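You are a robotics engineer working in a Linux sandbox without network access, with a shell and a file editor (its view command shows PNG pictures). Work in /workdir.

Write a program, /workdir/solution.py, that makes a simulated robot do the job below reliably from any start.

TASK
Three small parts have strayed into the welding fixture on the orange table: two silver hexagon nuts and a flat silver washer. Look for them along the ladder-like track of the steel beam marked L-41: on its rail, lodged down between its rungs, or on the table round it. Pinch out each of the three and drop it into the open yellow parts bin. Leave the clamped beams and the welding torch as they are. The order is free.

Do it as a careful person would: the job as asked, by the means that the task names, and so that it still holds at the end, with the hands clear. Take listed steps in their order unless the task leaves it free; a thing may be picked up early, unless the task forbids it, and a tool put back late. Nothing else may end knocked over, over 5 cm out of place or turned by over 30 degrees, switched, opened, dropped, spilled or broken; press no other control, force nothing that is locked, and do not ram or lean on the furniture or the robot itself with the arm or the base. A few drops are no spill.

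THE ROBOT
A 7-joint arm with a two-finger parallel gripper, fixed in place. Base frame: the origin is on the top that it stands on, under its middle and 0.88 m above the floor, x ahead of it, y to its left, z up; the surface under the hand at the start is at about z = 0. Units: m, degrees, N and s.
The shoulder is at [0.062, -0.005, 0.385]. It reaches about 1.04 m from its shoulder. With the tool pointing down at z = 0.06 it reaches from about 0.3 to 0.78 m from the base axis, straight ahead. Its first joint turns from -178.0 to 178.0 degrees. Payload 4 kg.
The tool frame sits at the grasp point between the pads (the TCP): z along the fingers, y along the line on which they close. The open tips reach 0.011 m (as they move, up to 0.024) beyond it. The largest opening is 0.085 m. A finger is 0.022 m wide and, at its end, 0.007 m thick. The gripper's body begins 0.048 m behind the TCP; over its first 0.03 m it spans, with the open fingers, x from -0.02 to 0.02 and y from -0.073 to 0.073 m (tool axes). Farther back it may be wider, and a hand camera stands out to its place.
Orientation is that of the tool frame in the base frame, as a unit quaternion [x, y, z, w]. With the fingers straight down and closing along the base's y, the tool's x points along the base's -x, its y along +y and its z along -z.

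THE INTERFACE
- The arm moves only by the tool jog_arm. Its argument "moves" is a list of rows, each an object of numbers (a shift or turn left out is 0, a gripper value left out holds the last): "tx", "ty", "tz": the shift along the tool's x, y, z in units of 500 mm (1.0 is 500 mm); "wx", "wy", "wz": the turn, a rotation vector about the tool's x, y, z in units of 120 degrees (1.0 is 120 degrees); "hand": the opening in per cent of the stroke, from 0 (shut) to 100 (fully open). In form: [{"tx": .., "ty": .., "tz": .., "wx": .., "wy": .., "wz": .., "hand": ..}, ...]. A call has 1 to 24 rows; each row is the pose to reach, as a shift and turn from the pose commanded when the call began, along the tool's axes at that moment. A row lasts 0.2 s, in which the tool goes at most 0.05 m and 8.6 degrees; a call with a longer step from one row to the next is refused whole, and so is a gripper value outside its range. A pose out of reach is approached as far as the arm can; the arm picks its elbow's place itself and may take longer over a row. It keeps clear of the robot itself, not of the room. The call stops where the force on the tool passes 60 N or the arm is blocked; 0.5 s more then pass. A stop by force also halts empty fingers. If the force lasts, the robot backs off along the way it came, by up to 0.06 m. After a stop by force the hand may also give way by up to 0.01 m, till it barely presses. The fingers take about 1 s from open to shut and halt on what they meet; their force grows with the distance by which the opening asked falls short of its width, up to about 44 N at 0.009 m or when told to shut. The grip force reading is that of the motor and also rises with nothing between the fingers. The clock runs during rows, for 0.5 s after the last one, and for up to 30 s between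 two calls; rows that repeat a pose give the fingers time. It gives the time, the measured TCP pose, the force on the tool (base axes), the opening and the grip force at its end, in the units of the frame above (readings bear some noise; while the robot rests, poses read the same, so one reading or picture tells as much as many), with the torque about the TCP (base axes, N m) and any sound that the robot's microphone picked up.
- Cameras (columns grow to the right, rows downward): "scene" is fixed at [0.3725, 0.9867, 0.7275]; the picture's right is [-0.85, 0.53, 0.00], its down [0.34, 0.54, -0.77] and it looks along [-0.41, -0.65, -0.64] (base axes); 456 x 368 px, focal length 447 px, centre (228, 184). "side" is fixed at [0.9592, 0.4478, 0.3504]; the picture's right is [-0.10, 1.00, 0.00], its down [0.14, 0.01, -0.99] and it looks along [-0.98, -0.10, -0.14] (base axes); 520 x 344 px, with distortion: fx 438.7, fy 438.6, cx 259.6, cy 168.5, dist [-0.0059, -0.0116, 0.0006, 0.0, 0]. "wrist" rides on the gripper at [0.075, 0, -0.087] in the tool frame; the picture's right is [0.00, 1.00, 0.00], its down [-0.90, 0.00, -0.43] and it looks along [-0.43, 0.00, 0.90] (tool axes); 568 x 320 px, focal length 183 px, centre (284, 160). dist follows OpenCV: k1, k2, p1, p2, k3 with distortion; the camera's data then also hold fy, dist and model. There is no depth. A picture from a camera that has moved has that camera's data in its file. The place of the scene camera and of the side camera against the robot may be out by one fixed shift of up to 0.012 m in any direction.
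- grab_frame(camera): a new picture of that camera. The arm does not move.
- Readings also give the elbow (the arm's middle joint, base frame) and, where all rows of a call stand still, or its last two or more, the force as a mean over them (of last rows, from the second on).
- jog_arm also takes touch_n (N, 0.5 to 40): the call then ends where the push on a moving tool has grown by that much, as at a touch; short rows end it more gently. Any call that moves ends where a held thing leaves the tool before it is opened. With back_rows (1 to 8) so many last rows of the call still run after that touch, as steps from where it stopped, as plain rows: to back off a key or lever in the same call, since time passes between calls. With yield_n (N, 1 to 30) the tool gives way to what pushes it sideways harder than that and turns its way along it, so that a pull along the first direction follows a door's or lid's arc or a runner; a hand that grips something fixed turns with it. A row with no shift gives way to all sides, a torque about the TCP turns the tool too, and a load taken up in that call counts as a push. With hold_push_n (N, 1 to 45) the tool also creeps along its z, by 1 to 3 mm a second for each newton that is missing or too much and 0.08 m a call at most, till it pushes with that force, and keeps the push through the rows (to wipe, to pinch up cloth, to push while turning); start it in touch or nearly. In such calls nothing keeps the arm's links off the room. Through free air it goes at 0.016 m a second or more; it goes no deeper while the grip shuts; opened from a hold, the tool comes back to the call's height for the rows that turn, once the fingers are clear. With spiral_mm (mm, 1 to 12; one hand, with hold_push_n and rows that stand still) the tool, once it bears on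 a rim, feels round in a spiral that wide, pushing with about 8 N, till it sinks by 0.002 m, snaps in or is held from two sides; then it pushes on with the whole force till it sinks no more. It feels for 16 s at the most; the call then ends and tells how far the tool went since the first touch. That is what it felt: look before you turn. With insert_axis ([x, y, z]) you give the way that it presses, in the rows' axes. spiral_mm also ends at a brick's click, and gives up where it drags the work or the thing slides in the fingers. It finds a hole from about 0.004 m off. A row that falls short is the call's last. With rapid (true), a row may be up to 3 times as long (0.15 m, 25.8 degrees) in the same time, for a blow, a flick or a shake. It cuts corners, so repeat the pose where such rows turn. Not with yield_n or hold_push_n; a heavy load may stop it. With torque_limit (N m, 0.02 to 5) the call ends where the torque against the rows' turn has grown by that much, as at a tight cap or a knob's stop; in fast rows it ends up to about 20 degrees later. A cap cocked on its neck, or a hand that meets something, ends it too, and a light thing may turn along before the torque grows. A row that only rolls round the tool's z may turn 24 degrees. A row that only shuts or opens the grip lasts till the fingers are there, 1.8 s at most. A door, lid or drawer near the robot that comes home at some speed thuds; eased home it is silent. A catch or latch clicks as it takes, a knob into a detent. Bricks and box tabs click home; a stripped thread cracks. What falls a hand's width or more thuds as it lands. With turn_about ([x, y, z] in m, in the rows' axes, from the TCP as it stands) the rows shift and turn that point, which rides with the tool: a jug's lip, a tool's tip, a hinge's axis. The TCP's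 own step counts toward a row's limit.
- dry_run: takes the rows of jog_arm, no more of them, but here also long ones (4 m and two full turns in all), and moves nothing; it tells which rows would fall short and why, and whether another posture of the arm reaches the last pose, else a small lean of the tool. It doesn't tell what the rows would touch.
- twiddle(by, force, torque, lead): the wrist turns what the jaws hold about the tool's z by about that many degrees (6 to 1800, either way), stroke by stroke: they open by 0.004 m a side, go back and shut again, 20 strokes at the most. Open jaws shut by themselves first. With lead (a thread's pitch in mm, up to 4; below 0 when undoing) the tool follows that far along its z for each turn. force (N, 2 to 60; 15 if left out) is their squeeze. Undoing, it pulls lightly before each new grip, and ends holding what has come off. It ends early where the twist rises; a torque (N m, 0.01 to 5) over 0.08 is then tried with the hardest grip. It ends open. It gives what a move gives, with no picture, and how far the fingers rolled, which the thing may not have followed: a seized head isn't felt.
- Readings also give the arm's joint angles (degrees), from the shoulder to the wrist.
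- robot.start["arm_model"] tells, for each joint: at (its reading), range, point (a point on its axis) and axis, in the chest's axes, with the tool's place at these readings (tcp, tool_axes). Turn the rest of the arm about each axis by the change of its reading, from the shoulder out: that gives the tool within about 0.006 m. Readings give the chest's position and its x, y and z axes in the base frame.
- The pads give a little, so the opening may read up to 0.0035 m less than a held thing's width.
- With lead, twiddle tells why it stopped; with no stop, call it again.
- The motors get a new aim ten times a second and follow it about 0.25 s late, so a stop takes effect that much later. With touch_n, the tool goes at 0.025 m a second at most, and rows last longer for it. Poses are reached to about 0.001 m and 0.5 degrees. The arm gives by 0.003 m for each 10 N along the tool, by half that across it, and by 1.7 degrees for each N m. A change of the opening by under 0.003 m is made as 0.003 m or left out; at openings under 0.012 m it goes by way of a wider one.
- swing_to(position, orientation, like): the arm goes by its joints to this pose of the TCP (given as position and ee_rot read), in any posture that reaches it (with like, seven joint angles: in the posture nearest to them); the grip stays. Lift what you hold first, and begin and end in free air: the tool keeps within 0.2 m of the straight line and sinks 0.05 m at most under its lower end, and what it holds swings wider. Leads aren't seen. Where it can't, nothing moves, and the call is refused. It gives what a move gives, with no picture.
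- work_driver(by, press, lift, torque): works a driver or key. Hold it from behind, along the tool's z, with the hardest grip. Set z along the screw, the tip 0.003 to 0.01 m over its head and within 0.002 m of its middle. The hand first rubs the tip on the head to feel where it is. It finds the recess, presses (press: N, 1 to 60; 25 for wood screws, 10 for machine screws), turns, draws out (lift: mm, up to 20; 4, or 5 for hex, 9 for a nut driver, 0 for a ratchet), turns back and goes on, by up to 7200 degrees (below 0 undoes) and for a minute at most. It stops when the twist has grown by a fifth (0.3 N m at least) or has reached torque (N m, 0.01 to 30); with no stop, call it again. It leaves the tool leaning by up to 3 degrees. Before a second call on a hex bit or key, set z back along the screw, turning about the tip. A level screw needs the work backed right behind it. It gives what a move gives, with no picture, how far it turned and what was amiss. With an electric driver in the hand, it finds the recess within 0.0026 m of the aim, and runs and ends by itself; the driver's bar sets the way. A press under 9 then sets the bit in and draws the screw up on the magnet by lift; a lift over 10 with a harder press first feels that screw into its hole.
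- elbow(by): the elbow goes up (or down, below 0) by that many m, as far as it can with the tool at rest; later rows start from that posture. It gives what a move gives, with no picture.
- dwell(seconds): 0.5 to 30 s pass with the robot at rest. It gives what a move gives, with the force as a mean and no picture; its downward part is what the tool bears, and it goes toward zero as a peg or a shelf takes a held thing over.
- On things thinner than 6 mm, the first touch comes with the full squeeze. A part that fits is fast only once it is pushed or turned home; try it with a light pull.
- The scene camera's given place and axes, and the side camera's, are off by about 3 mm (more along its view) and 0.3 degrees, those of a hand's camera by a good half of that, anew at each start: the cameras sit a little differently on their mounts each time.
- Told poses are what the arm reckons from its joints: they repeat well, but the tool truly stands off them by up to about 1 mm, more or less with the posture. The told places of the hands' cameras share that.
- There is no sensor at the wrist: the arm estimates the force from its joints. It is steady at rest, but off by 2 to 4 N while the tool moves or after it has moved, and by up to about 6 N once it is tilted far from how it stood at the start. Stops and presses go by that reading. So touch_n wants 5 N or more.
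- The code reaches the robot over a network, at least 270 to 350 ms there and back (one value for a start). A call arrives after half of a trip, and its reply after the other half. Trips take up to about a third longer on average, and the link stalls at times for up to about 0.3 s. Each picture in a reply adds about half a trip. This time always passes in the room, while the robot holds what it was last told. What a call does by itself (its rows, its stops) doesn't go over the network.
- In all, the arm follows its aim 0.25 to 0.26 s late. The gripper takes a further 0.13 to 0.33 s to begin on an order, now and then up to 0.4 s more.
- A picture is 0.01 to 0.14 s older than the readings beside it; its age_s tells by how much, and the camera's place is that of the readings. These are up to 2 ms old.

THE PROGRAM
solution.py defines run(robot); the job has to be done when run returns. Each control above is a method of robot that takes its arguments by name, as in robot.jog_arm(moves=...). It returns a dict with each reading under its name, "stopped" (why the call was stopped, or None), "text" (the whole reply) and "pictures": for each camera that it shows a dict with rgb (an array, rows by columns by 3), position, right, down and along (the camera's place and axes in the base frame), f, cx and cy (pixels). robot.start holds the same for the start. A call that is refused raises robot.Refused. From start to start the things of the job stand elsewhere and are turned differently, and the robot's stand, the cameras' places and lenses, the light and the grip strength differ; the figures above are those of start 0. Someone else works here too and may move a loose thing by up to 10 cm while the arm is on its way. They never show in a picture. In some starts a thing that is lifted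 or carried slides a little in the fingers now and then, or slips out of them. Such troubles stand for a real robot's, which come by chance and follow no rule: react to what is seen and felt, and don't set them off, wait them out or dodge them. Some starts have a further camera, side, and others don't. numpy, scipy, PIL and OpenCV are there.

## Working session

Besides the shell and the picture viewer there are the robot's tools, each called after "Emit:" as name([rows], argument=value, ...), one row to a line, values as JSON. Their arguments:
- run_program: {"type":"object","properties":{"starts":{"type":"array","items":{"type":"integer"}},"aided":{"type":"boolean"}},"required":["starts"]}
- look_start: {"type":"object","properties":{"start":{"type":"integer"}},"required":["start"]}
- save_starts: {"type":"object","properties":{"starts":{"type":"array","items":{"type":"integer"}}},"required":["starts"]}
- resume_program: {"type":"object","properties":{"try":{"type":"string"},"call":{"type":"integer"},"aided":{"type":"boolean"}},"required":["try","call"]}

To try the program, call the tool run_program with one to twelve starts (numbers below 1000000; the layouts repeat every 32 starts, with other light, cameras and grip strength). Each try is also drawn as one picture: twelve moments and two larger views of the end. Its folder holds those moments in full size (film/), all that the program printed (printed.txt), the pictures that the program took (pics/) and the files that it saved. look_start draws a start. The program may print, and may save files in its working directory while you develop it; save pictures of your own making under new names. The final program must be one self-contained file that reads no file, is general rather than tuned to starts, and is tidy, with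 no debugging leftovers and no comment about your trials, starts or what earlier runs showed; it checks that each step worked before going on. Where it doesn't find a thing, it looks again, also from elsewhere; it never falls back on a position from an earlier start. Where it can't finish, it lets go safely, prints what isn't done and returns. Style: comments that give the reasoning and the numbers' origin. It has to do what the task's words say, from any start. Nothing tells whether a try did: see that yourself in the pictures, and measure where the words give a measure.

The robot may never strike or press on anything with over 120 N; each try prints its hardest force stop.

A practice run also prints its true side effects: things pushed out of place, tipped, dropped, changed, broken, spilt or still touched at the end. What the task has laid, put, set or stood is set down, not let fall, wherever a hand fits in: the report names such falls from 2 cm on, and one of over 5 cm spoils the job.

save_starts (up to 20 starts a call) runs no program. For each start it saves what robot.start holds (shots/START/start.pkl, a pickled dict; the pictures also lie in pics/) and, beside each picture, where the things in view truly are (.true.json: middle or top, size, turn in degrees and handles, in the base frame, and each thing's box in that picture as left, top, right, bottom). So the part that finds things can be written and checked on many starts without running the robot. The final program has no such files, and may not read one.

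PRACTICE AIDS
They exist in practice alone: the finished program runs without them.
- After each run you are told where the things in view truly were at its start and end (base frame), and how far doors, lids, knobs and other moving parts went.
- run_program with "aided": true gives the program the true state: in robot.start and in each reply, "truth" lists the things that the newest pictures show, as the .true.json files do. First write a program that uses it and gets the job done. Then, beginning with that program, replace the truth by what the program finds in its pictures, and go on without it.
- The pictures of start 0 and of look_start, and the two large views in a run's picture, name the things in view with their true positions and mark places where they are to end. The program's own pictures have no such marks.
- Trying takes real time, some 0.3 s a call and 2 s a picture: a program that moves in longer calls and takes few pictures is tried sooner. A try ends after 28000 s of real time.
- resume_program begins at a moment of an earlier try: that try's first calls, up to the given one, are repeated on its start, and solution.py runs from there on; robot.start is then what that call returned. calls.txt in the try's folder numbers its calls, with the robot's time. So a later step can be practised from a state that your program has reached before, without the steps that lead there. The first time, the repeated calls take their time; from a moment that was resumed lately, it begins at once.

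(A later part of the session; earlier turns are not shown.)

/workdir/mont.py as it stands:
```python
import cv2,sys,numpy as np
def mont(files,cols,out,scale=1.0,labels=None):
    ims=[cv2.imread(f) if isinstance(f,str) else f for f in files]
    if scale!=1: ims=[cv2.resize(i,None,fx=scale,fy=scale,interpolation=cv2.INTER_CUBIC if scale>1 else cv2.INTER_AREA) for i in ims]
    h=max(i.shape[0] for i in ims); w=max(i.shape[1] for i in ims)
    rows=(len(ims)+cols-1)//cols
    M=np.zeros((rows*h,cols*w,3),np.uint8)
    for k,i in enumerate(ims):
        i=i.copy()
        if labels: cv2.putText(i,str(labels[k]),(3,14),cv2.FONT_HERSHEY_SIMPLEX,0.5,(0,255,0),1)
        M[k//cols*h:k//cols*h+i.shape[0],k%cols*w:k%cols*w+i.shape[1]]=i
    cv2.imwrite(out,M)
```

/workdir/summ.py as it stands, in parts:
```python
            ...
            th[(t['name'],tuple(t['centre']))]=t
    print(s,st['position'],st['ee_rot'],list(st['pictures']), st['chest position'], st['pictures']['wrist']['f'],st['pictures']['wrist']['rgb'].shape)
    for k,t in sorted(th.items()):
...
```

View /workdir/my/scenes.png

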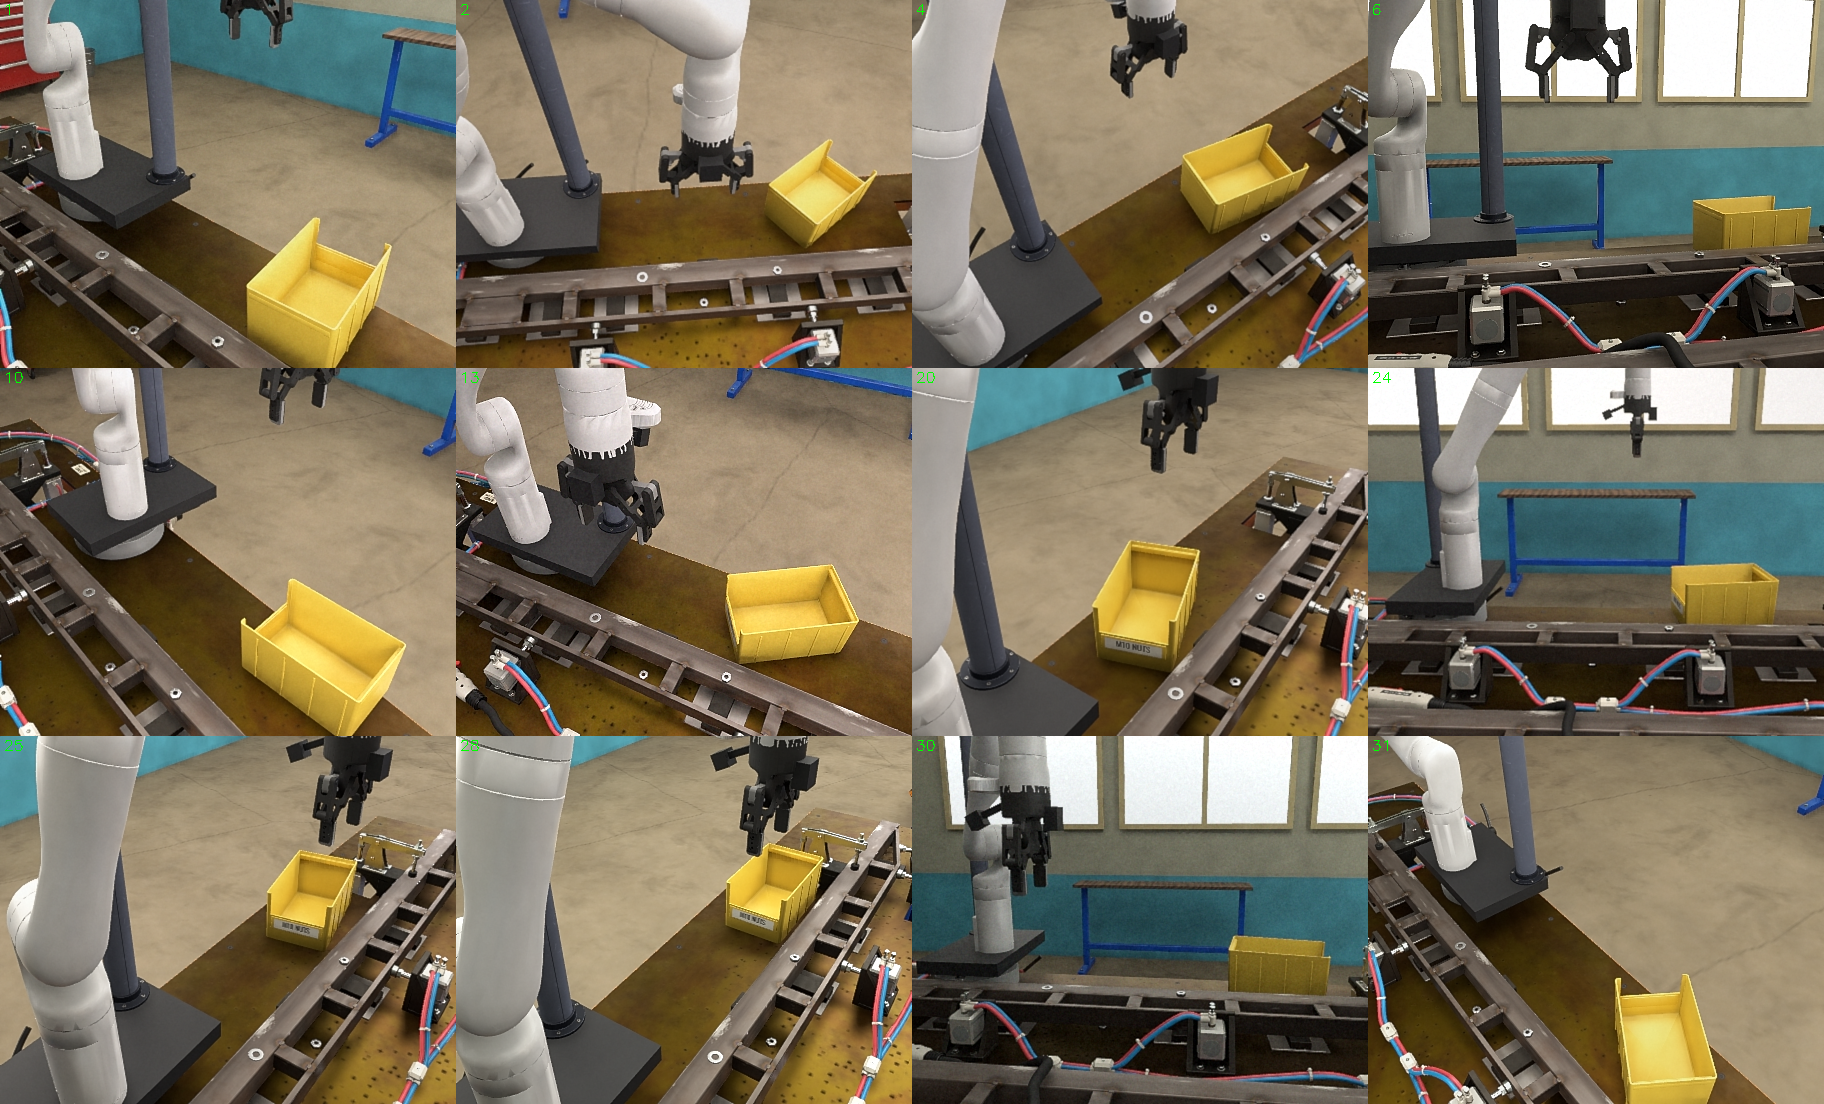

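View /workdir/my/wrists.png

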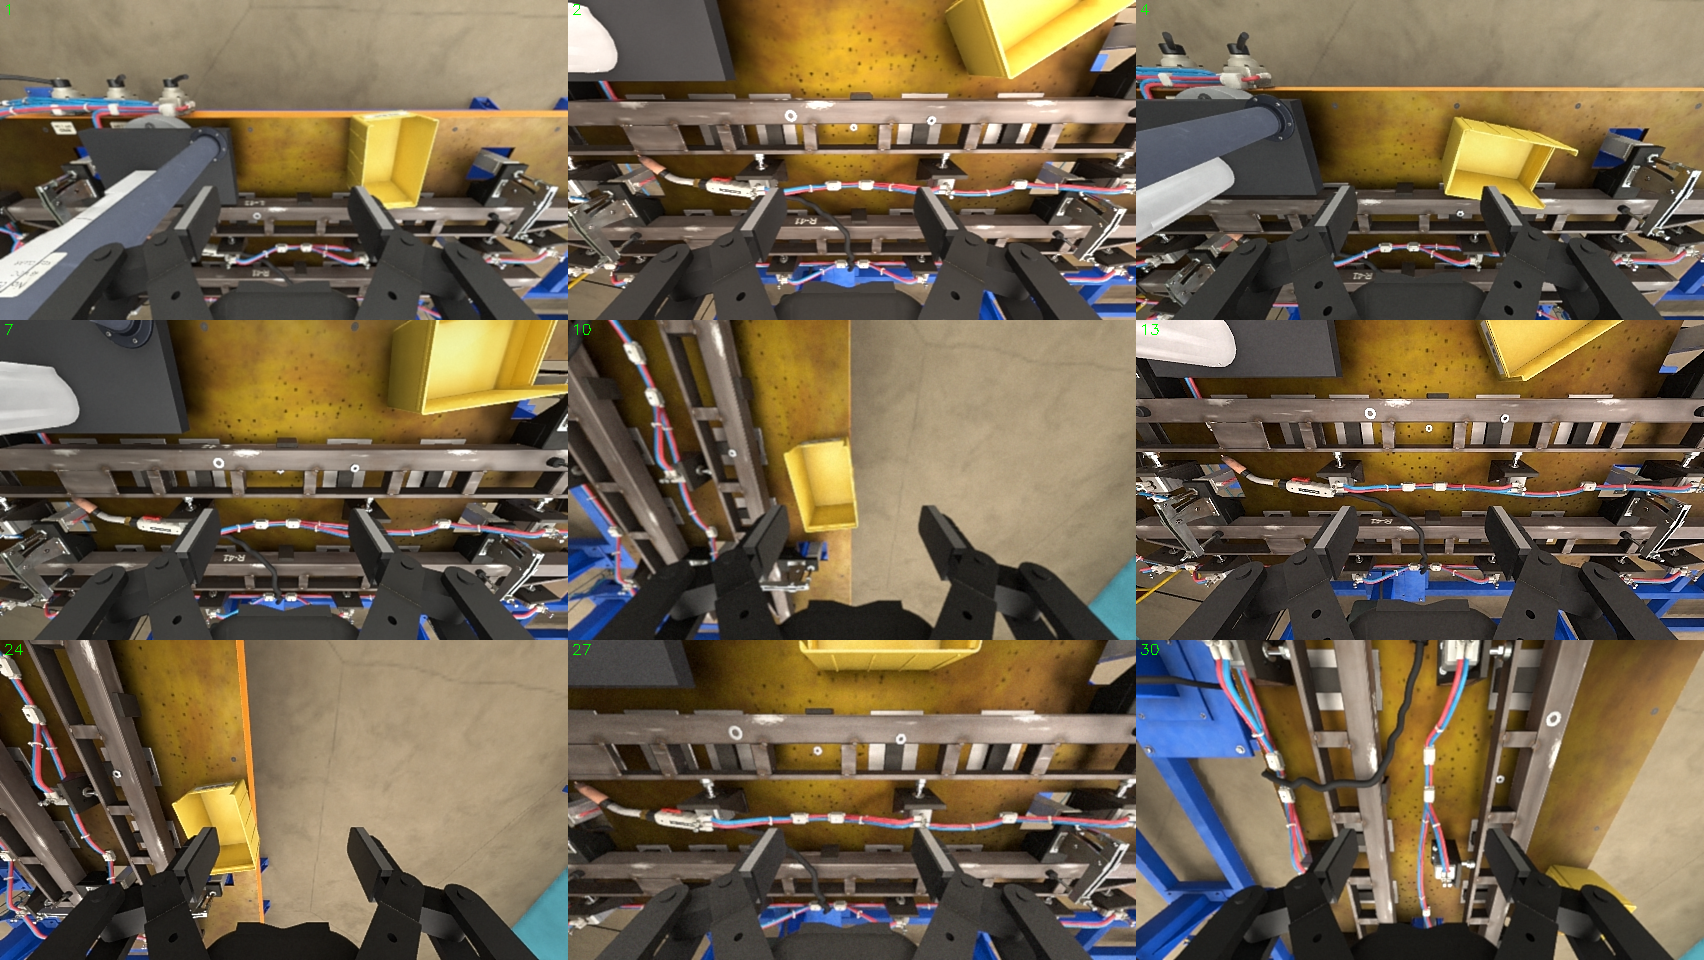

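```bash
cd /workdir; cat > lib0.py <<'E'
import numpy as np, pickle, time, cv2
from scipy.spatial.transform import Rotation as Rot
def down(yaw):
    """tool pointing down, camera side (tool x) toward yaw degrees"""
    c,s=np.cos(np.radians(yaw)),np.sin(np.radians(yaw))
    x=np.array([c,s,0.]); z=np.array([0,0,-1.])
    return np.column_stack([x,np.cross(z,x),z])
class Arm:
    def __init__(s,robot):
        s.r=robot; s.last=robot.start; s.p=np.array(robot.start['position']); s.R=Rot.from_quat(robot.start['ee_rot']).as_matrix(); s.log=[]
    def take(s,o):
        s.last=o; s.p=np.array(o['position']); s.R=Rot.from_quat(o['ee_rot']).as_matrix(); return o
    def rows(s,p,R,step=0.04,turn=8.,hand=None):
        d=s.R.T@(np.array(p)-s.p); w=Rot.from_matrix(s.R.T@R).as_rotvec(degrees=True)
        n=max(1,int(np.ceil(max(np.linalg.norm(d)/step,np.linalg.norm(w)/turn))))
        out=[]
        for k in range(1,n+1):
            r=dict(zip(['tx','ty','tz','wx','wy','wz'],[float(v) for v in list(d*k/n/0.5)+list(w*k/n/120)]))
            if hand is not None: r['hand']=hand
            out.append(r)
        return out
    def go(s,p,R=None,hand=None,step=0.04,**kw):
        R=s.R if R is None else R
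        while True:
            rows=s.rows(p,R,step=step,hand=hand)
            o=s.take(s.r.jog_arm(moves=rows[:24],**kw))
            if len(rows)<=24 or o['stopped']: return o
    def shot(s,name,cam='wrist'):
        o=s.r.grab_frame(camera=cam)
        s.log.append((name,cam,o))
        return o['pictures'][cam]
    def save(s,f='log.pkl'):
        pickle.dump(s.log,open(f,'wb'))
E
cat lib0.py > solution.py; cat >> solution.py <<'E'
def run(robot):
    a=Arm(robot)
    def rep(o): print(o['text'], list(o.get('pictures',{})), [k for k in o if k not in ('text',)])
    rep(a.go([0.31,0.45,0.30],down(180))); a.shot('over')
    o=a.go([0.315,0.45,0.13]); print(o['position'],o['joint angles']); a.shot('nut_low')
    o=a.go([0.235,0.45,0.13],hand=35); print(o['position'],o['joint angles'],o['grip_width']); a.shot('nut_above'); a.shot('s','scene'); a.shot('s','side')
    o=a.go([0.235,0.45,0.2],down(270)); print(o['position'],o['joint angles']); a.shot('y270');a.shot('s','scene'); a.shot('s','side')
    o=a.go([0.235,0.53,0.13],down(270)); print(o['position'],o['joint angles']); a.shot('y270b')
    o=a.go([0.235,0.39,0.13],down(270)); print(o['position'],o['joint angles']); a.shot('y270c')
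    o=a.go([0.235,0.69,0.13],down(270)); print(o['position'],o['joint angles']); a.shot('y270d')
    o=a.go([0.07,0.54,0.30],down(180)); print(o['position'],o['joint angles']); a.shot('bin')
    print(robot.dry_run(moves=a.rows([0.0,0.9,0.06],down(180),step=1,turn=400))['text'])
    print(o['truth'] if 'truth' in o else None)
    a.save()
E
```

```text
(no output)
```

Emit:
run_program(starts=[0], aided=true)

```text
start 0: the program ran to its end; ended at 26 s after 21 calls; force stops 0; side effects: none; picture: runs/003_start0/film.png
truly, at the start (base frame, m): nut middle [0.235, 0.45, 0.004], turned -90.0 degrees; parts bin middle [-0.009, 0.538, 0.063], turned -178.0 degrees; nut middle [0.202, 0.615, 0.074], turned -90.0 degrees; washer middle [0.192, 0.315, 0.071], turned -90.0 degrees; side pusher pad middle [0.307, 0.215, 0.05], slid to 0.001 (shut -0.022, open 0.003)
truly, at the end (base frame, m): nut middle [0.235, 0.45, 0.004], turned -90.0 degrees; parts bin middle [-0.009, 0.538, 0.063], turned -178.0 degrees; nut middle [0.202, 0.615, 0.074], turned -90.0 degrees; washer middle [0.192, 0.315, 0.071], turned -90.0 degrees; steel beam workpiece middle [0.222, 0.465, 0.045], turned -90.0 degrees
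truly, parts that move: side pusher pad slides from -22 (shut) to 3 (open) mm: 1 at the start, 1 to 1 on the way, 1 at the end; welding torch trigger slides from 0 (shut) to 4 (open) mm: -0 at the start, -0 to -0 on the way, -0 at the end
time: 2.1
position: [0.3108, 0.4504, 0.2996]
ee_rot: [0.0, 1.0, -0.003, -0.001]
force: [0.9, -0.1, 0.3]
moment: [-0.03, 0.09, 0.09]
grip_width: 0.0851
grasp_force: 0.1
joint angles: [47.7, 35.2, -22.3, 80.3, 13.8, 67.4, 108.3]
elbow: [0.2261, 0.1739, 0.73]
joints allow a turn about the tool's z of: [340.0, -100.0]
chest position: [0.0001, -0.0001, 0.3848]
chest axes: [[1.0, 0.0, 0.0], [0.0, 1.0, 0.0], [0.0, 0.0, 1.0]] [] ['stopped', 'time', 'position', 'ee_rot', 'force', 'moment', 'grip_width', 'grasp_force', 'joint angles', 'elbow', "joints allow a turn about the tool's z of", 'chest position', 'chest axes', 'truth', 'pictures']
[0.3143, 0.4506, 0.1303] [49.9, 48.6, -17.6, 90.4, 18.9, 44.1, 104.5]
[0.2356, 0.4497, 0.13] [58.4, 45.3, -15.8, 98.1, 17.6, 39.2, 96.3] 0.0301
[0.2347, 0.45, 0.1995] [41.0, 46.0, -46.4, 95.0, 38.9, 56.1, 169.2]
[0.2348, 0.5306, 0.1293] [50.3, 58.9, -41.7, 80.3, 42.5, 57.2, 168.2]
[0.2355, 0.3893, 0.1311] [38.4, 47.8, -41.7, 108.9, 47.2, 42.2, 162.2]
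[0.235, 0.6822, 0.13] [63.4, 87.5, -94.4, 31.2, 92.7, 94.4, 175.5]
[0.0687, 0.5407, 0.2995] [56.8, 67.7, -94.0, 74.0, 69.6, 99.6, 46.3]
would fall short: row 1 (row 1: joint 4 at its end (1 is at the shoulder); short by 0.207 m and 0.0 degrees; no clear posture reaches the last pose from here)
[{'name': 'nut', 'centre': [0.235, 0.45, 0.004], 'size': [0.019, 0.016, 0.008], 'yaw': -90.0, 'tilt': 0, 'foot_top_z': [0.0, 0.008]}, {'name': 'parts bin', 'centre': [-0.009, 0.538, 0.063], 'size': [0.15, 0.235, 0.125], 'yaw': -178.0, 'tilt': 0, 'foot_top_z': [0.0, 0.125], 'handles': [[-0.013, 0.652, 0.065]]}, {'name': 'nut', 'centre': [0.202, 0.615, 0.074], 'size': [0.019, 0.016, 0.008], 'yaw': -90.0, 'tilt': 0, 'foot_top_z': [0.07, 0.078]}, {'name': 'washer', 'centre': [0.192, 0.315, 0.071], 'size': [0.024, 0.024, 0.003], 'yaw': -90.0, 'tilt': 0, 'foot_top_z': [0.07, 0.073]}, {'name': 'steel beam workpiece', 'centre': [0.222, 0.465, 0.045], 'size': [1.83, 0.12, 0.05], 'yaw': -90.0, 'tilt': 0, 'foot_top_z': [0.02, 0.07]}, {'name': 'side pusher pad', 'centre': [0.307, 0.675, 0.05], 'moves': 'slides', 'axis': [-1.0, 0.0, 0.0], 'now': 0.001, 'shut_open': [-0.022, 0.003]}]
```

```bash
cd /workdir; ls runs/003_start0 runs/003_start0/pics; cat runs/003_start0/calls.txt; python3 -c "
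from mont import *
import pickle
L=pickle.load(open('runs/003_start0/log.pkl','rb'))
W=[(n,o['pictures'][c]['rgb'][:,:,::-1].copy()) for n,c,o in L if c=='wrist']
mont([w for n,w in W[:4]],2,'my/a.png',1.7,[n for n,w in W])
mont([w for n,w in W[4:]],2,'my/b.png',1.7,[n for n,w in W[4:]])
W=[(n,o['pictures'][c]['rgb'][:,:,::-1].copy()) for n,c,o in L if c!='wrist']
mont([w for n,w in W],2,'my/c.png',1.7)
print(L[0][2]['text'])
"
```

```text
runs/003_start0:
calls.txt
film
film.png
log.pkl
pics
printed.txt
solution.py

runs/003_start0/pics:
000_scene.json
000_scene.png
000_side.json
000_side.png
000_wrist.json
000_wrist.png
002_wrist.json
002_wrist.png
004_wrist.json
004_wrist.png
007_wrist.json
007_wrist.png
008_scene.json
008_scene.png
009_side.json
009_side.png
011_wrist.json
011_wrist.png
012_scene.json
012_scene.png
013_side.json
013_side.png
015_wrist.json
015_wrist.png
017_wrist.json
017_wrist.png
020_wrist.json
020_wrist.png
022_wrist.json
022_wrist.png
1 2.1 s jog_arm
2 2.5 s grab_frame
3 4.5 s jog_arm
4 4.8 s grab_frame
5 6.7 s jog_arm
6 7.1 s grab_frame
7 7.5 s grab_frame
8 8.0 s grab_frame
9 11.5 s jog_arm
10 11.8 s grab_frame
11 12.3 s grab_frame
12 12.8 s grab_frame
13 14.6 s jog_arm
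14 14.9 s grab_frame
15 16.8 s jog_arm
16 17.1 s grab_frame
17 21.1 s jog_arm
18 21.5 s grab_frame
19 24.9 s jog_arm
20 25.2 s grab_frame
21 25.7 s dry_run
taken
```

View /workdir/my/a.png

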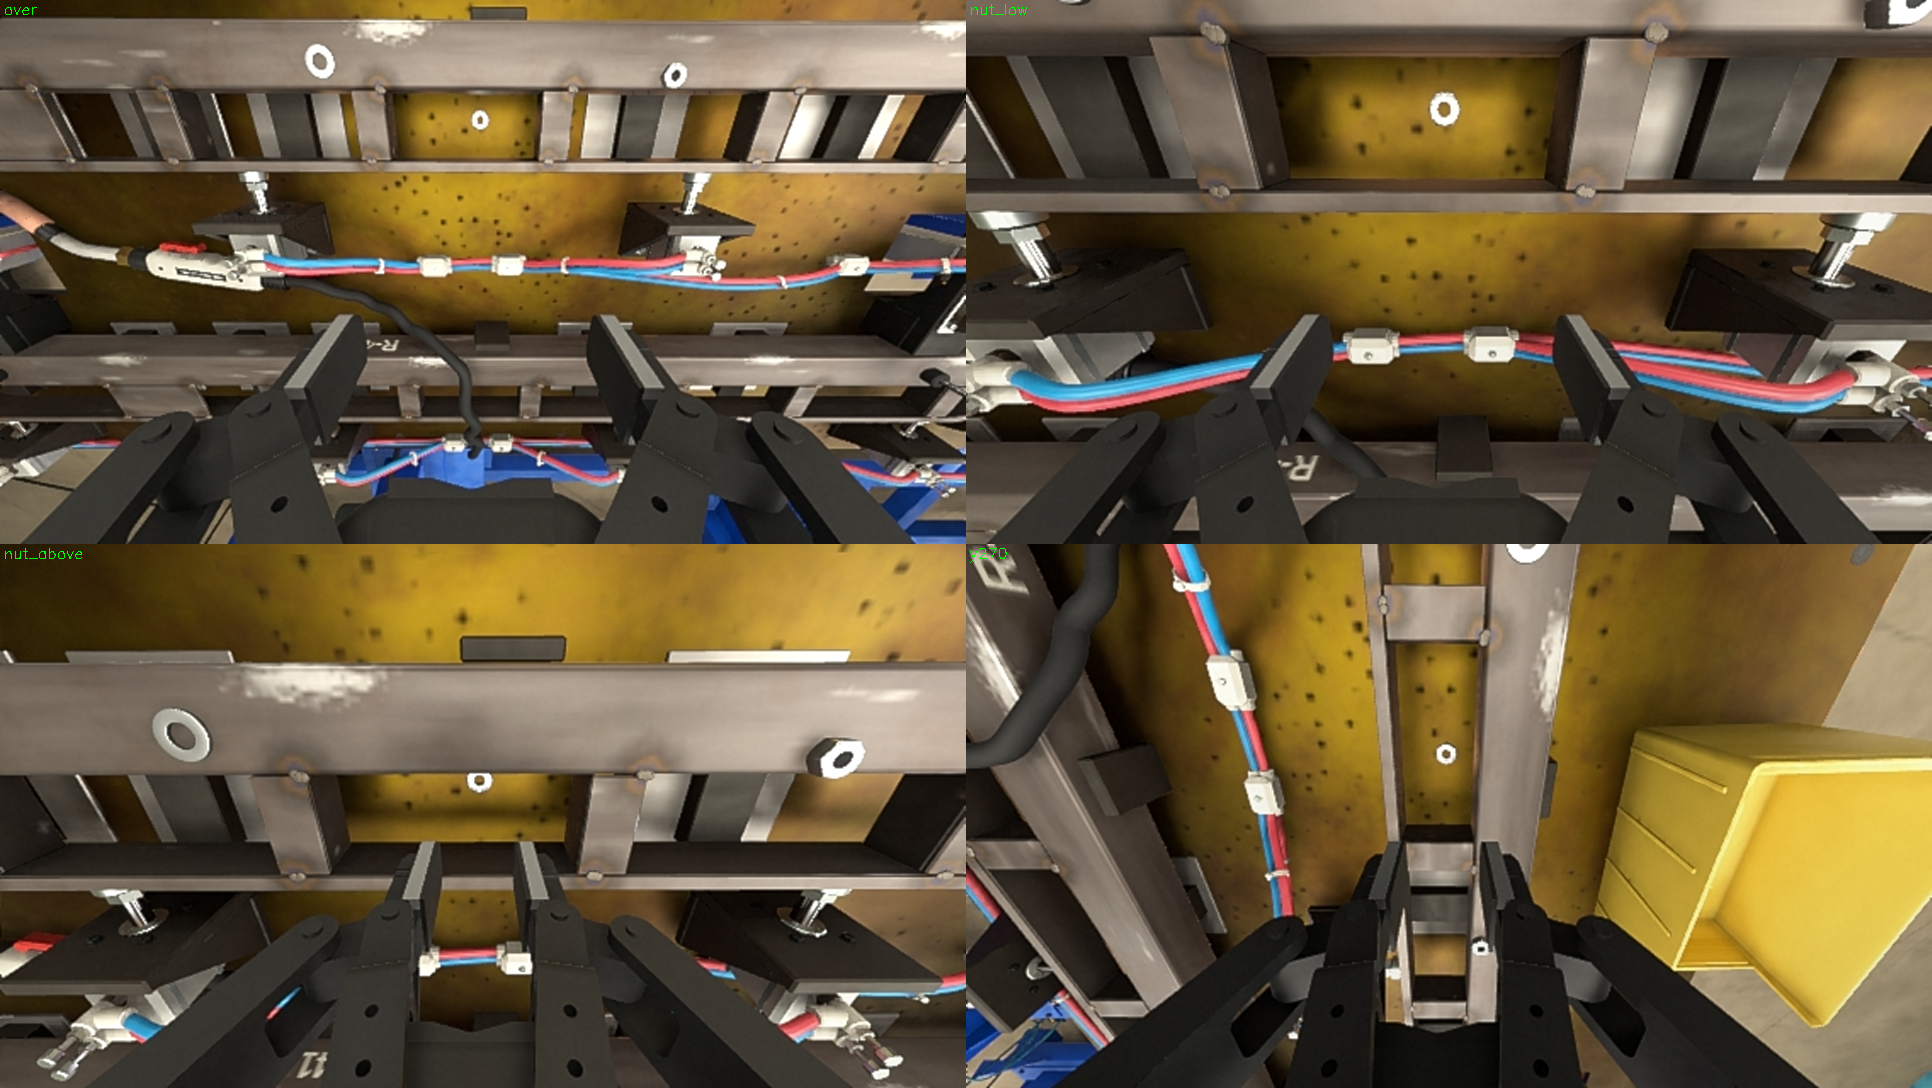

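View /workdir/my/b.png

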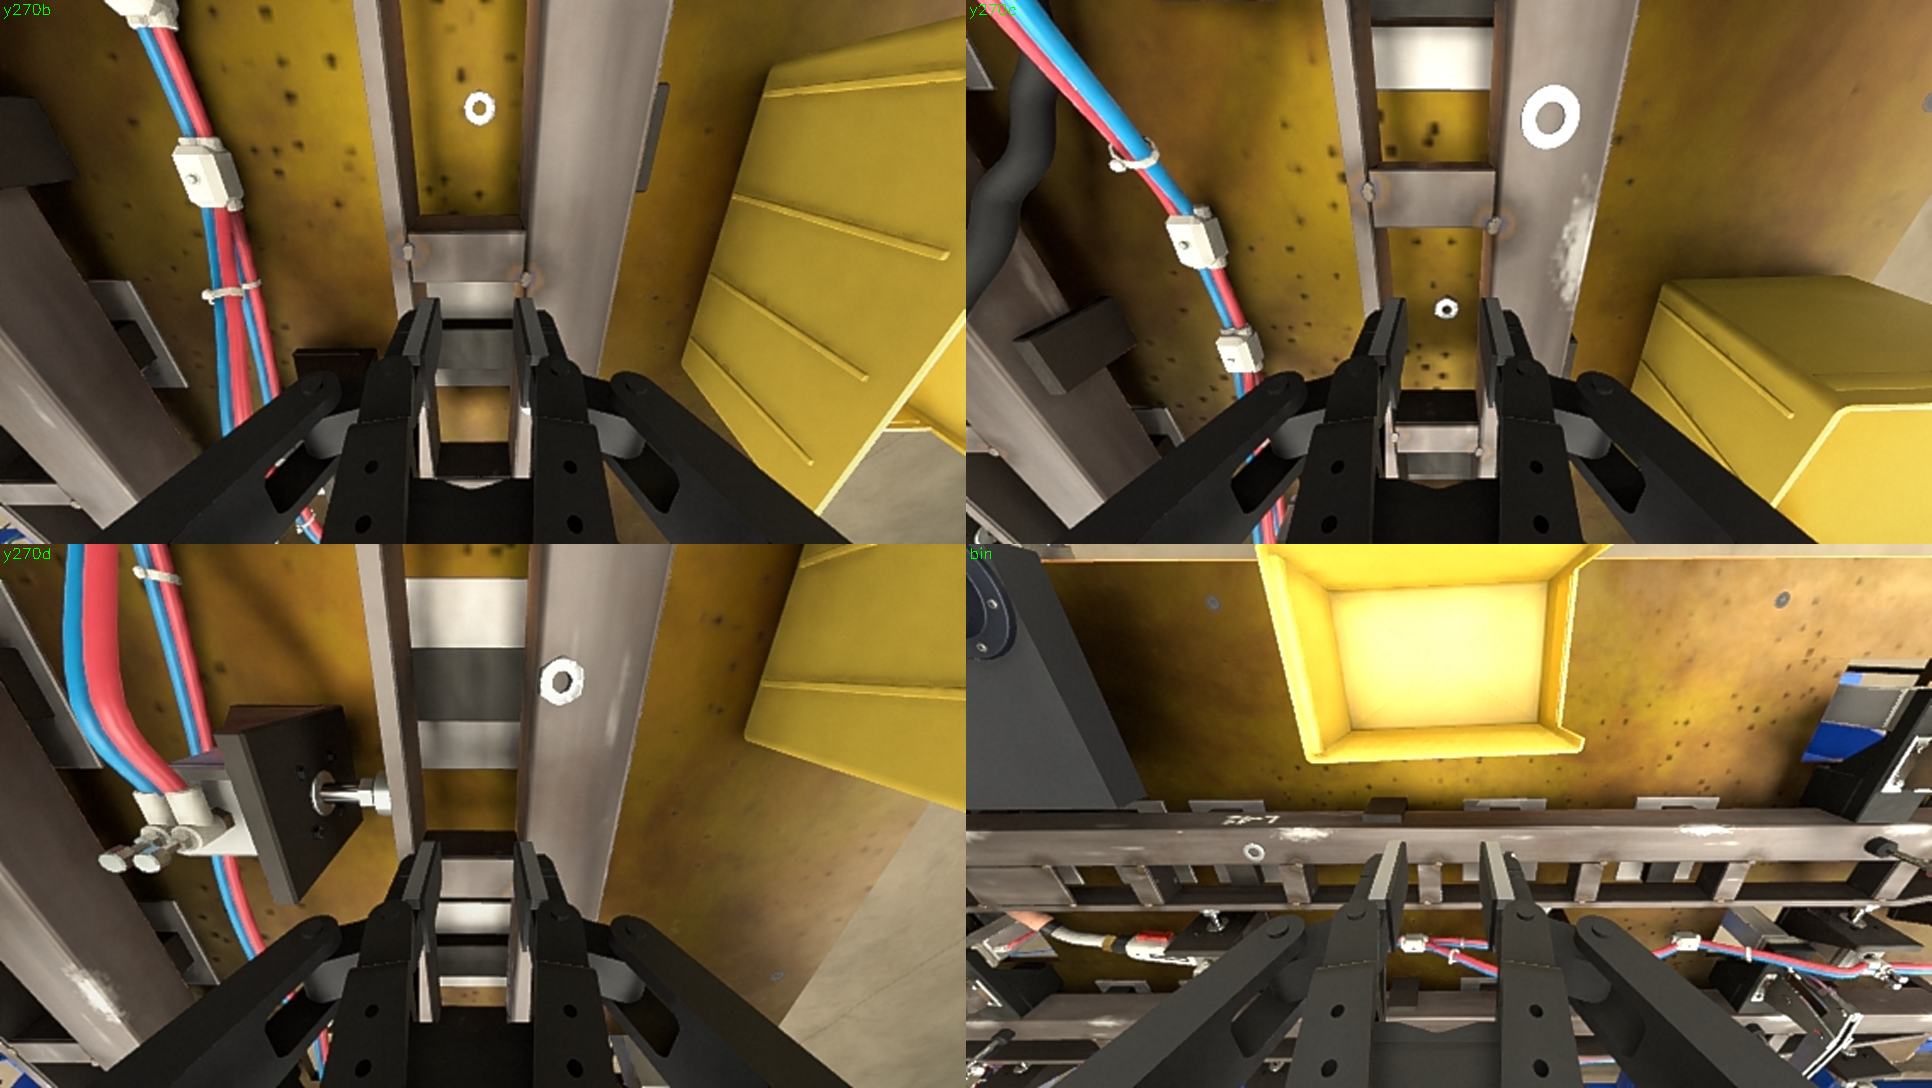

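View /workdir/my/c.png

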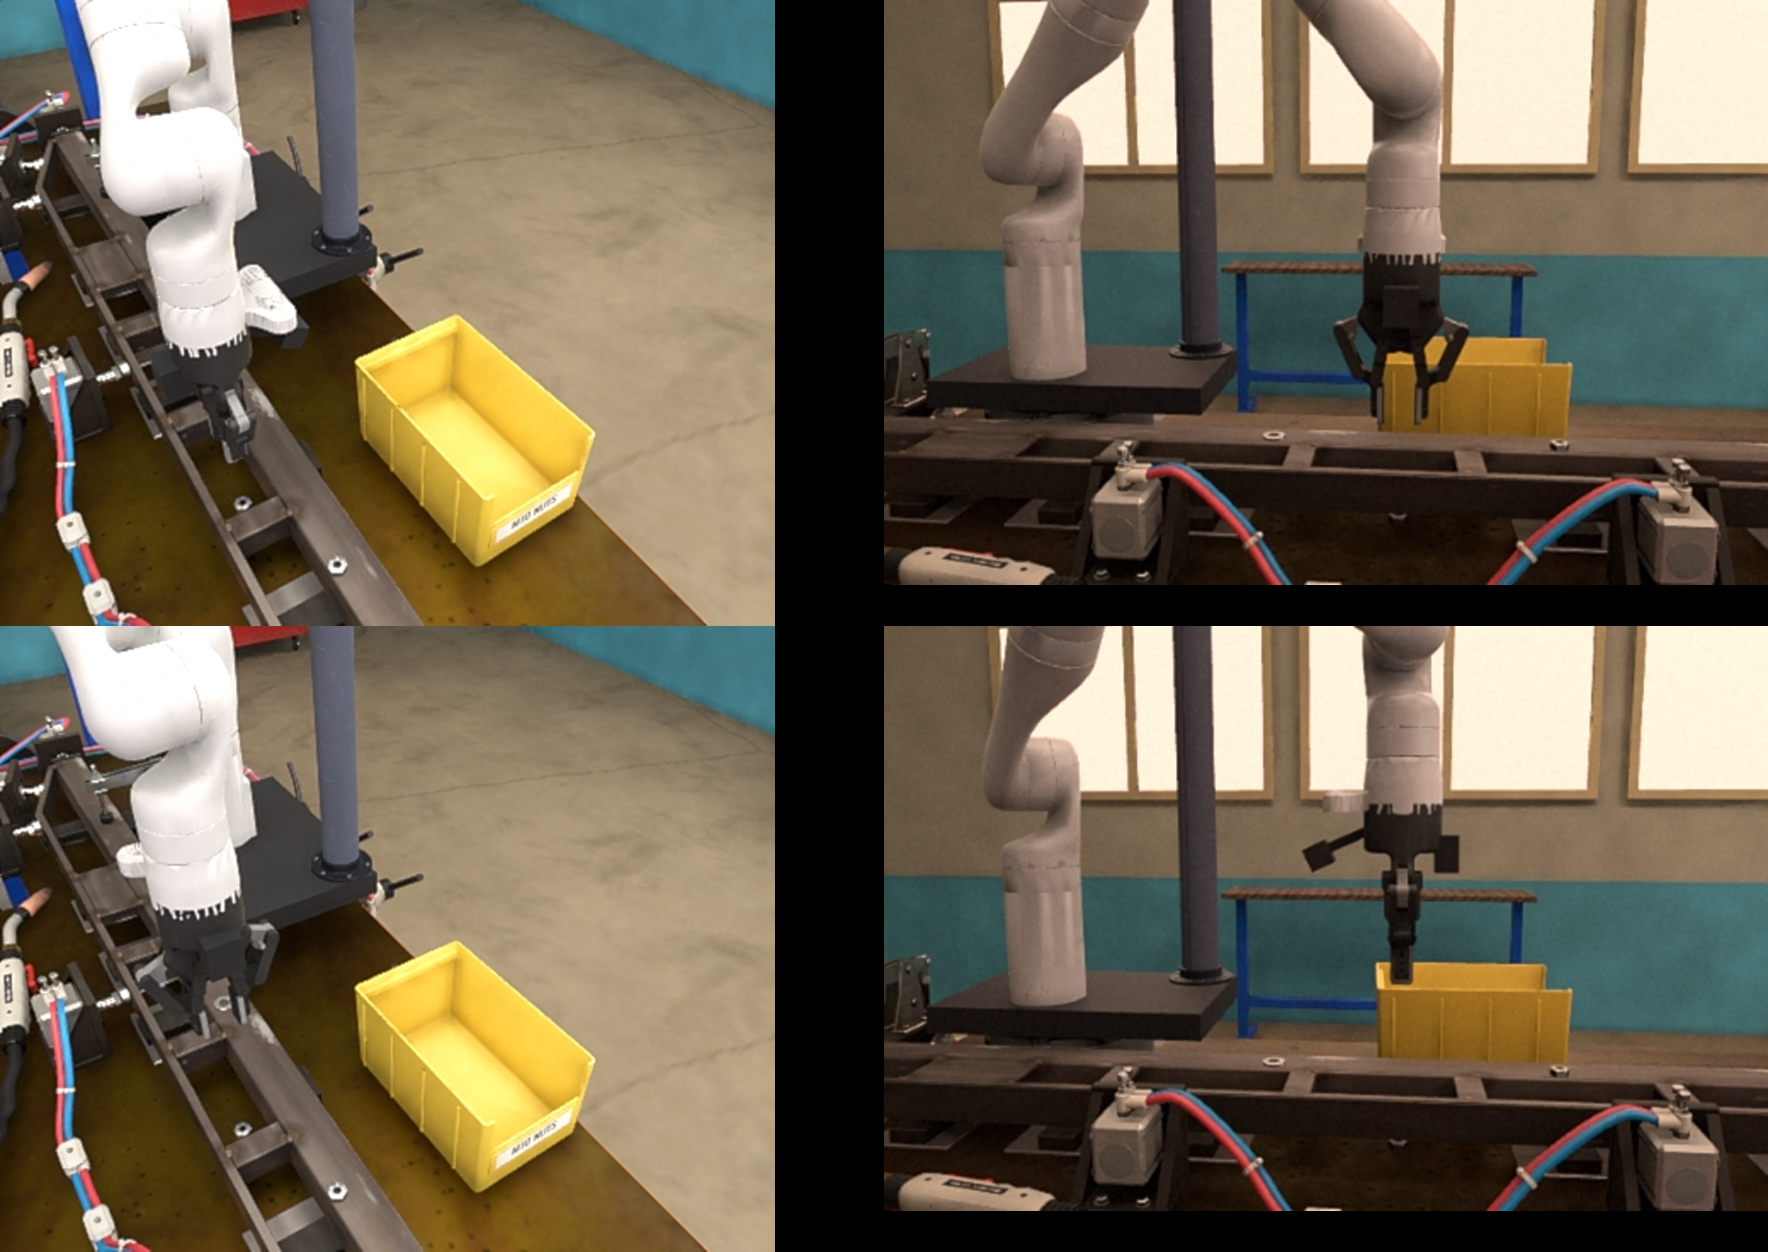

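```bash
cd /workdir; cat > geo.py <<'E'
import numpy as np, cv2, json, pickle
def proj(c,P):
    d=np.asarray(P,float)-np.asarray(c['position']); z=d@np.asarray(c['along'])
    return np.stack([c['cx']+c['f']*(d@np.asarray(c['right']))/z, c['cy']+c.get('fy',c['f'])*(d@np.asarray(c['down']))/z],-1)
def ray(c,u,v):
    d=np.asarray(c['along'])+(u-c['cx'])/c['f']*np.asarray(c['right'])+(v-c['cy'])/c['f']*np.asarray(c['down']); return d/np.linalg.norm(d)
def onz(c,u,v,z):
    d=ray(c,u,v); p=np.asarray(c['position']); return p+d*(z-p[2])/d[2]
def ortho(c,x0,x1,y0,y1,z,res):
    X,Y=np.meshgrid(np.arange(x0,x1,res),np.arange(y0,y1,res),indexing='ij')
    uv=proj(c,np.stack([X,Y,np.full_like(X,z)],-1)).astype(np.float32)-0.5
    return cv2.remap(c['rgb'],uv[...,0],uv[...,1],cv2.INTER_CUBIC)
def grid(im,x0,x1,y0,y1,res,step=0.01):
    im=im.copy()
    for x in np.arange(np.ceil(x0/step)*step,x1,step):
        r=int(round((x-x0)/res)); cv2.line(im,(0,r),(12,r),(0,255,0),1); cv2.putText(im,f'{x*1000:.0f}',(14,r+4),cv2.FONT_HERSHEY_SIMPLEX,0.35,(0,255,0),1)
    for y in np.arange(np.ceil(y0/step/2)*step*2,y1,step*2):
        r=int(round((y-y0)/res)); cv2.line(im,(r,0),(r,12),(0,255,0),1); cv2.putText(im,f'{y*1000:.0f}',(r-10,24),cv2.FONT_HERSHEY_SIMPLEX,0.35,(0,255,0),1)
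    return im
E
python3 -c "
from geo import *
L=pickle.load(open('runs/003_start0/log.pkl','rb'))
W={n:o['pictures'][c] for n,c,o in L if c=='wrist'}
b=(0.13,0.33,0.0,0.9); res=0.0005
ims=[grid(ortho(W[n],*b,0.07,res),*b,res) for n in ['over','nut_above','y270b']]
cv2.imwrite('my/a.png',np.vstack(ims)[:,:,::-1])
for n,p in [('nut_low',[0.235,0.45,0.008]),('y270b',[0.235,0.45,0.008]),('y270c',[0.192,0.315,0.0725]),('y270d',[0.202,0.615,0.078])]: print(n,proj(W[n],p), W[n]['position'])
"
```

```text
nut_low [284.48952392  67.71845003] [0.2396 0.4499 0.2181]
y270b [284.08753285  67.5695613 ] [0.2352 0.4546 0.2171]
y270c [344.40266854  73.89332218] [0.2355 0.3144 0.2187]
y270d [331.35900659  85.40705185] [0.2345 0.6069 0.2174]
```

View /workdir/my/a.png

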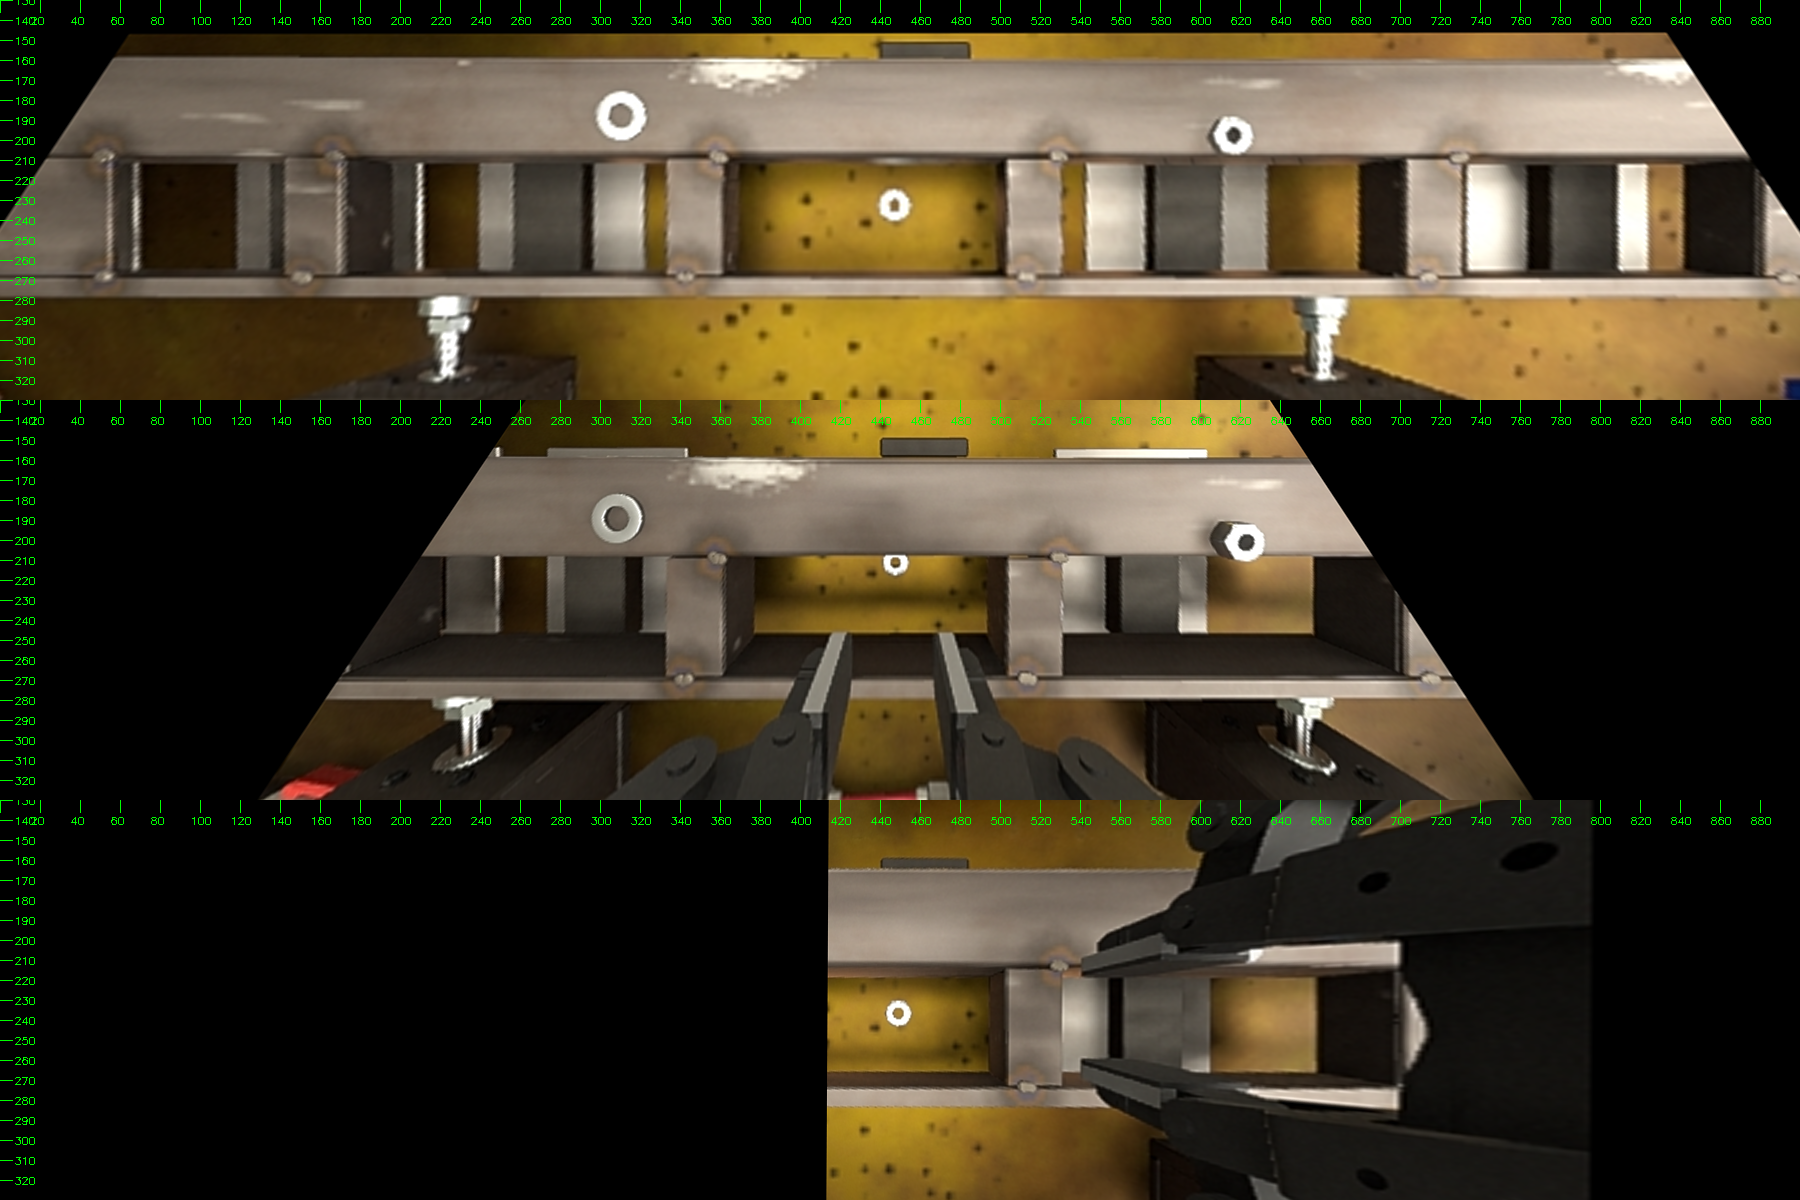

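```bash
cd /workdir; cat >> geo.py <<'E'
def tri(obs):
    A=np.zeros((3,3)); b=np.zeros(3)
    for c,u,v in obs:
        d=ray(c,u,v); M=np.eye(3)-np.outer(d,d); A+=M; b+=M@np.asarray(c['position'])
    return np.linalg.solve(A,b)
def start(s): return pickle.load(open(f'shots/{s}/start.pkl','rb'))
E
python3 -c "
from geo import *
P=start(0)['pictures']
p=tri([(P['scene'],200,141),(P['side'],186,206)]); print('pole',p)
print('plate corner',tri([(P['scene'],143,176),(P['side'],186,228)]))
for s,u,v in [(1,164,176),(2,125,187),(10,159,98),(13,158,157),(31,157,140)]:
    print(s,onz(start(s)['pictures']['scene'],u,v,p[2]))
c=start(2)['pictures']['wrist']
print([onz(c,u,v,0.11).round(3) for u,v in [(156,80),(0,80),(130,0)]])
L=pickle.load(open('runs/003_start0/log.pkl','rb'))
S=[o['pictures'][c] for n,c,o in L if c=='side']
im=S[0]['rgb'][130:260,250:360]; im2=S[1]['rgb'][90:220,230:340]
cv2.imwrite('my/a.png',cv2.resize(np.hstack([im,im2]),None,fx=7,fy=7,interpolation=cv2.INTER_CUBIC)[:,:,::-1])
print(proj(S[0],[[0.2356,0.4497,0.13],[0.2356,0.4597,0.13],[0.2356,0.4497,0.14]]),proj(S[1],[0.2347,0.45,0.1995]))
for s in range(40):
    P=start(s)['pictures']; print(s,{k:(v['rgb'].shape[:2],v['f'],v['position'].round(2).tolist(),'dist' in v) for k,v in P.items() if k!='wrist'}, 'dist' in P['wrist']) if s%4==2 else 0
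"
```

```text
pole [-0.05409513  0.1720911   0.10613545]
plate corner [0.11896294 0.21873001 0.10156581]
1 [-0.03448514  0.18150248  0.10613545]
2 [-0.04138614  0.16775408  0.10613545]
10 [-0.04462445  0.16657457  0.10613545]
13 [-0.03272182  0.1774179   0.10613545]
31 [-0.05034602  0.16616055  0.10613545]
[array([0.121, 0.217, 0.11 ]), array([ 0.121, -0.061,  0.11 ]), array([0.01 , 0.211, 0.11 ])]
[[302.00251576 235.90020351]
 [307.9315386  236.0690935 ]
 [302.08477368 230.18775965]] [302.76092585 195.62881652]
2 {'scene': ((368, 456), 418.3, [0.61, 0.37, 0.94], False), 'side': ((344, 520), 463.4, [0.47, -0.27, 0.5], True)} False
6 {'scene': ((368, 456), 470.7, [1.02, 0.19, 0.37], False), 'side': ((344, 520), 463.4, [0.96, 0.9, 0.37], True)} False
10 {'scene': ((368, 456), 497.1, [0.92, -0.44, 0.77], False), 'side': ((344, 520), 463.4, [-0.04, -1.19, 0.46], True)} False
14 {'scene': ((368, 456), 466.4, [0.5, 0.9, 0.63], False), 'side': ((344, 520), 463.4, [0.37, 0.27, 0.98], True)} False
18 {'scene': ((368, 456), 473.8, [0.2, 0.66, 1.0], False), 'side': ((344, 520), 412.3, [0.43, 0.12, 0.88], True)} False
22 {'scene': ((368, 456), 419.4, [0.63, 0.62, 0.95], False), 'side': ((344, 520), 463.4, [1.27, 0.73, 0.57], True)} False
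26 {'scene': ((368, 456), 505.5, [0.64, -0.2, 0.68], False), 'side': ((344, 520), 463.4, [1.04, 0.67, 0.38], True)} False
30 {'scene': ((368, 456), 447.4, [0.58, -1.1, 0.44], False), 'side': ((344, 520), 463.4, [-0.33, -0.59, 0.56], True)} False
34 {'scene': ((368, 456), 436.2, [0.41, 0.87, 0.97], False), 'side': ((344, 520), 452.7, [0.59, 0.29, 0.93], True)} False
38 {'scene': ((368, 456), 459.7, [0.56, 0.13, 0.94], False), 'side': ((344, 520), 448.9, [0.99, 0.55, 0.36], True)} False
```

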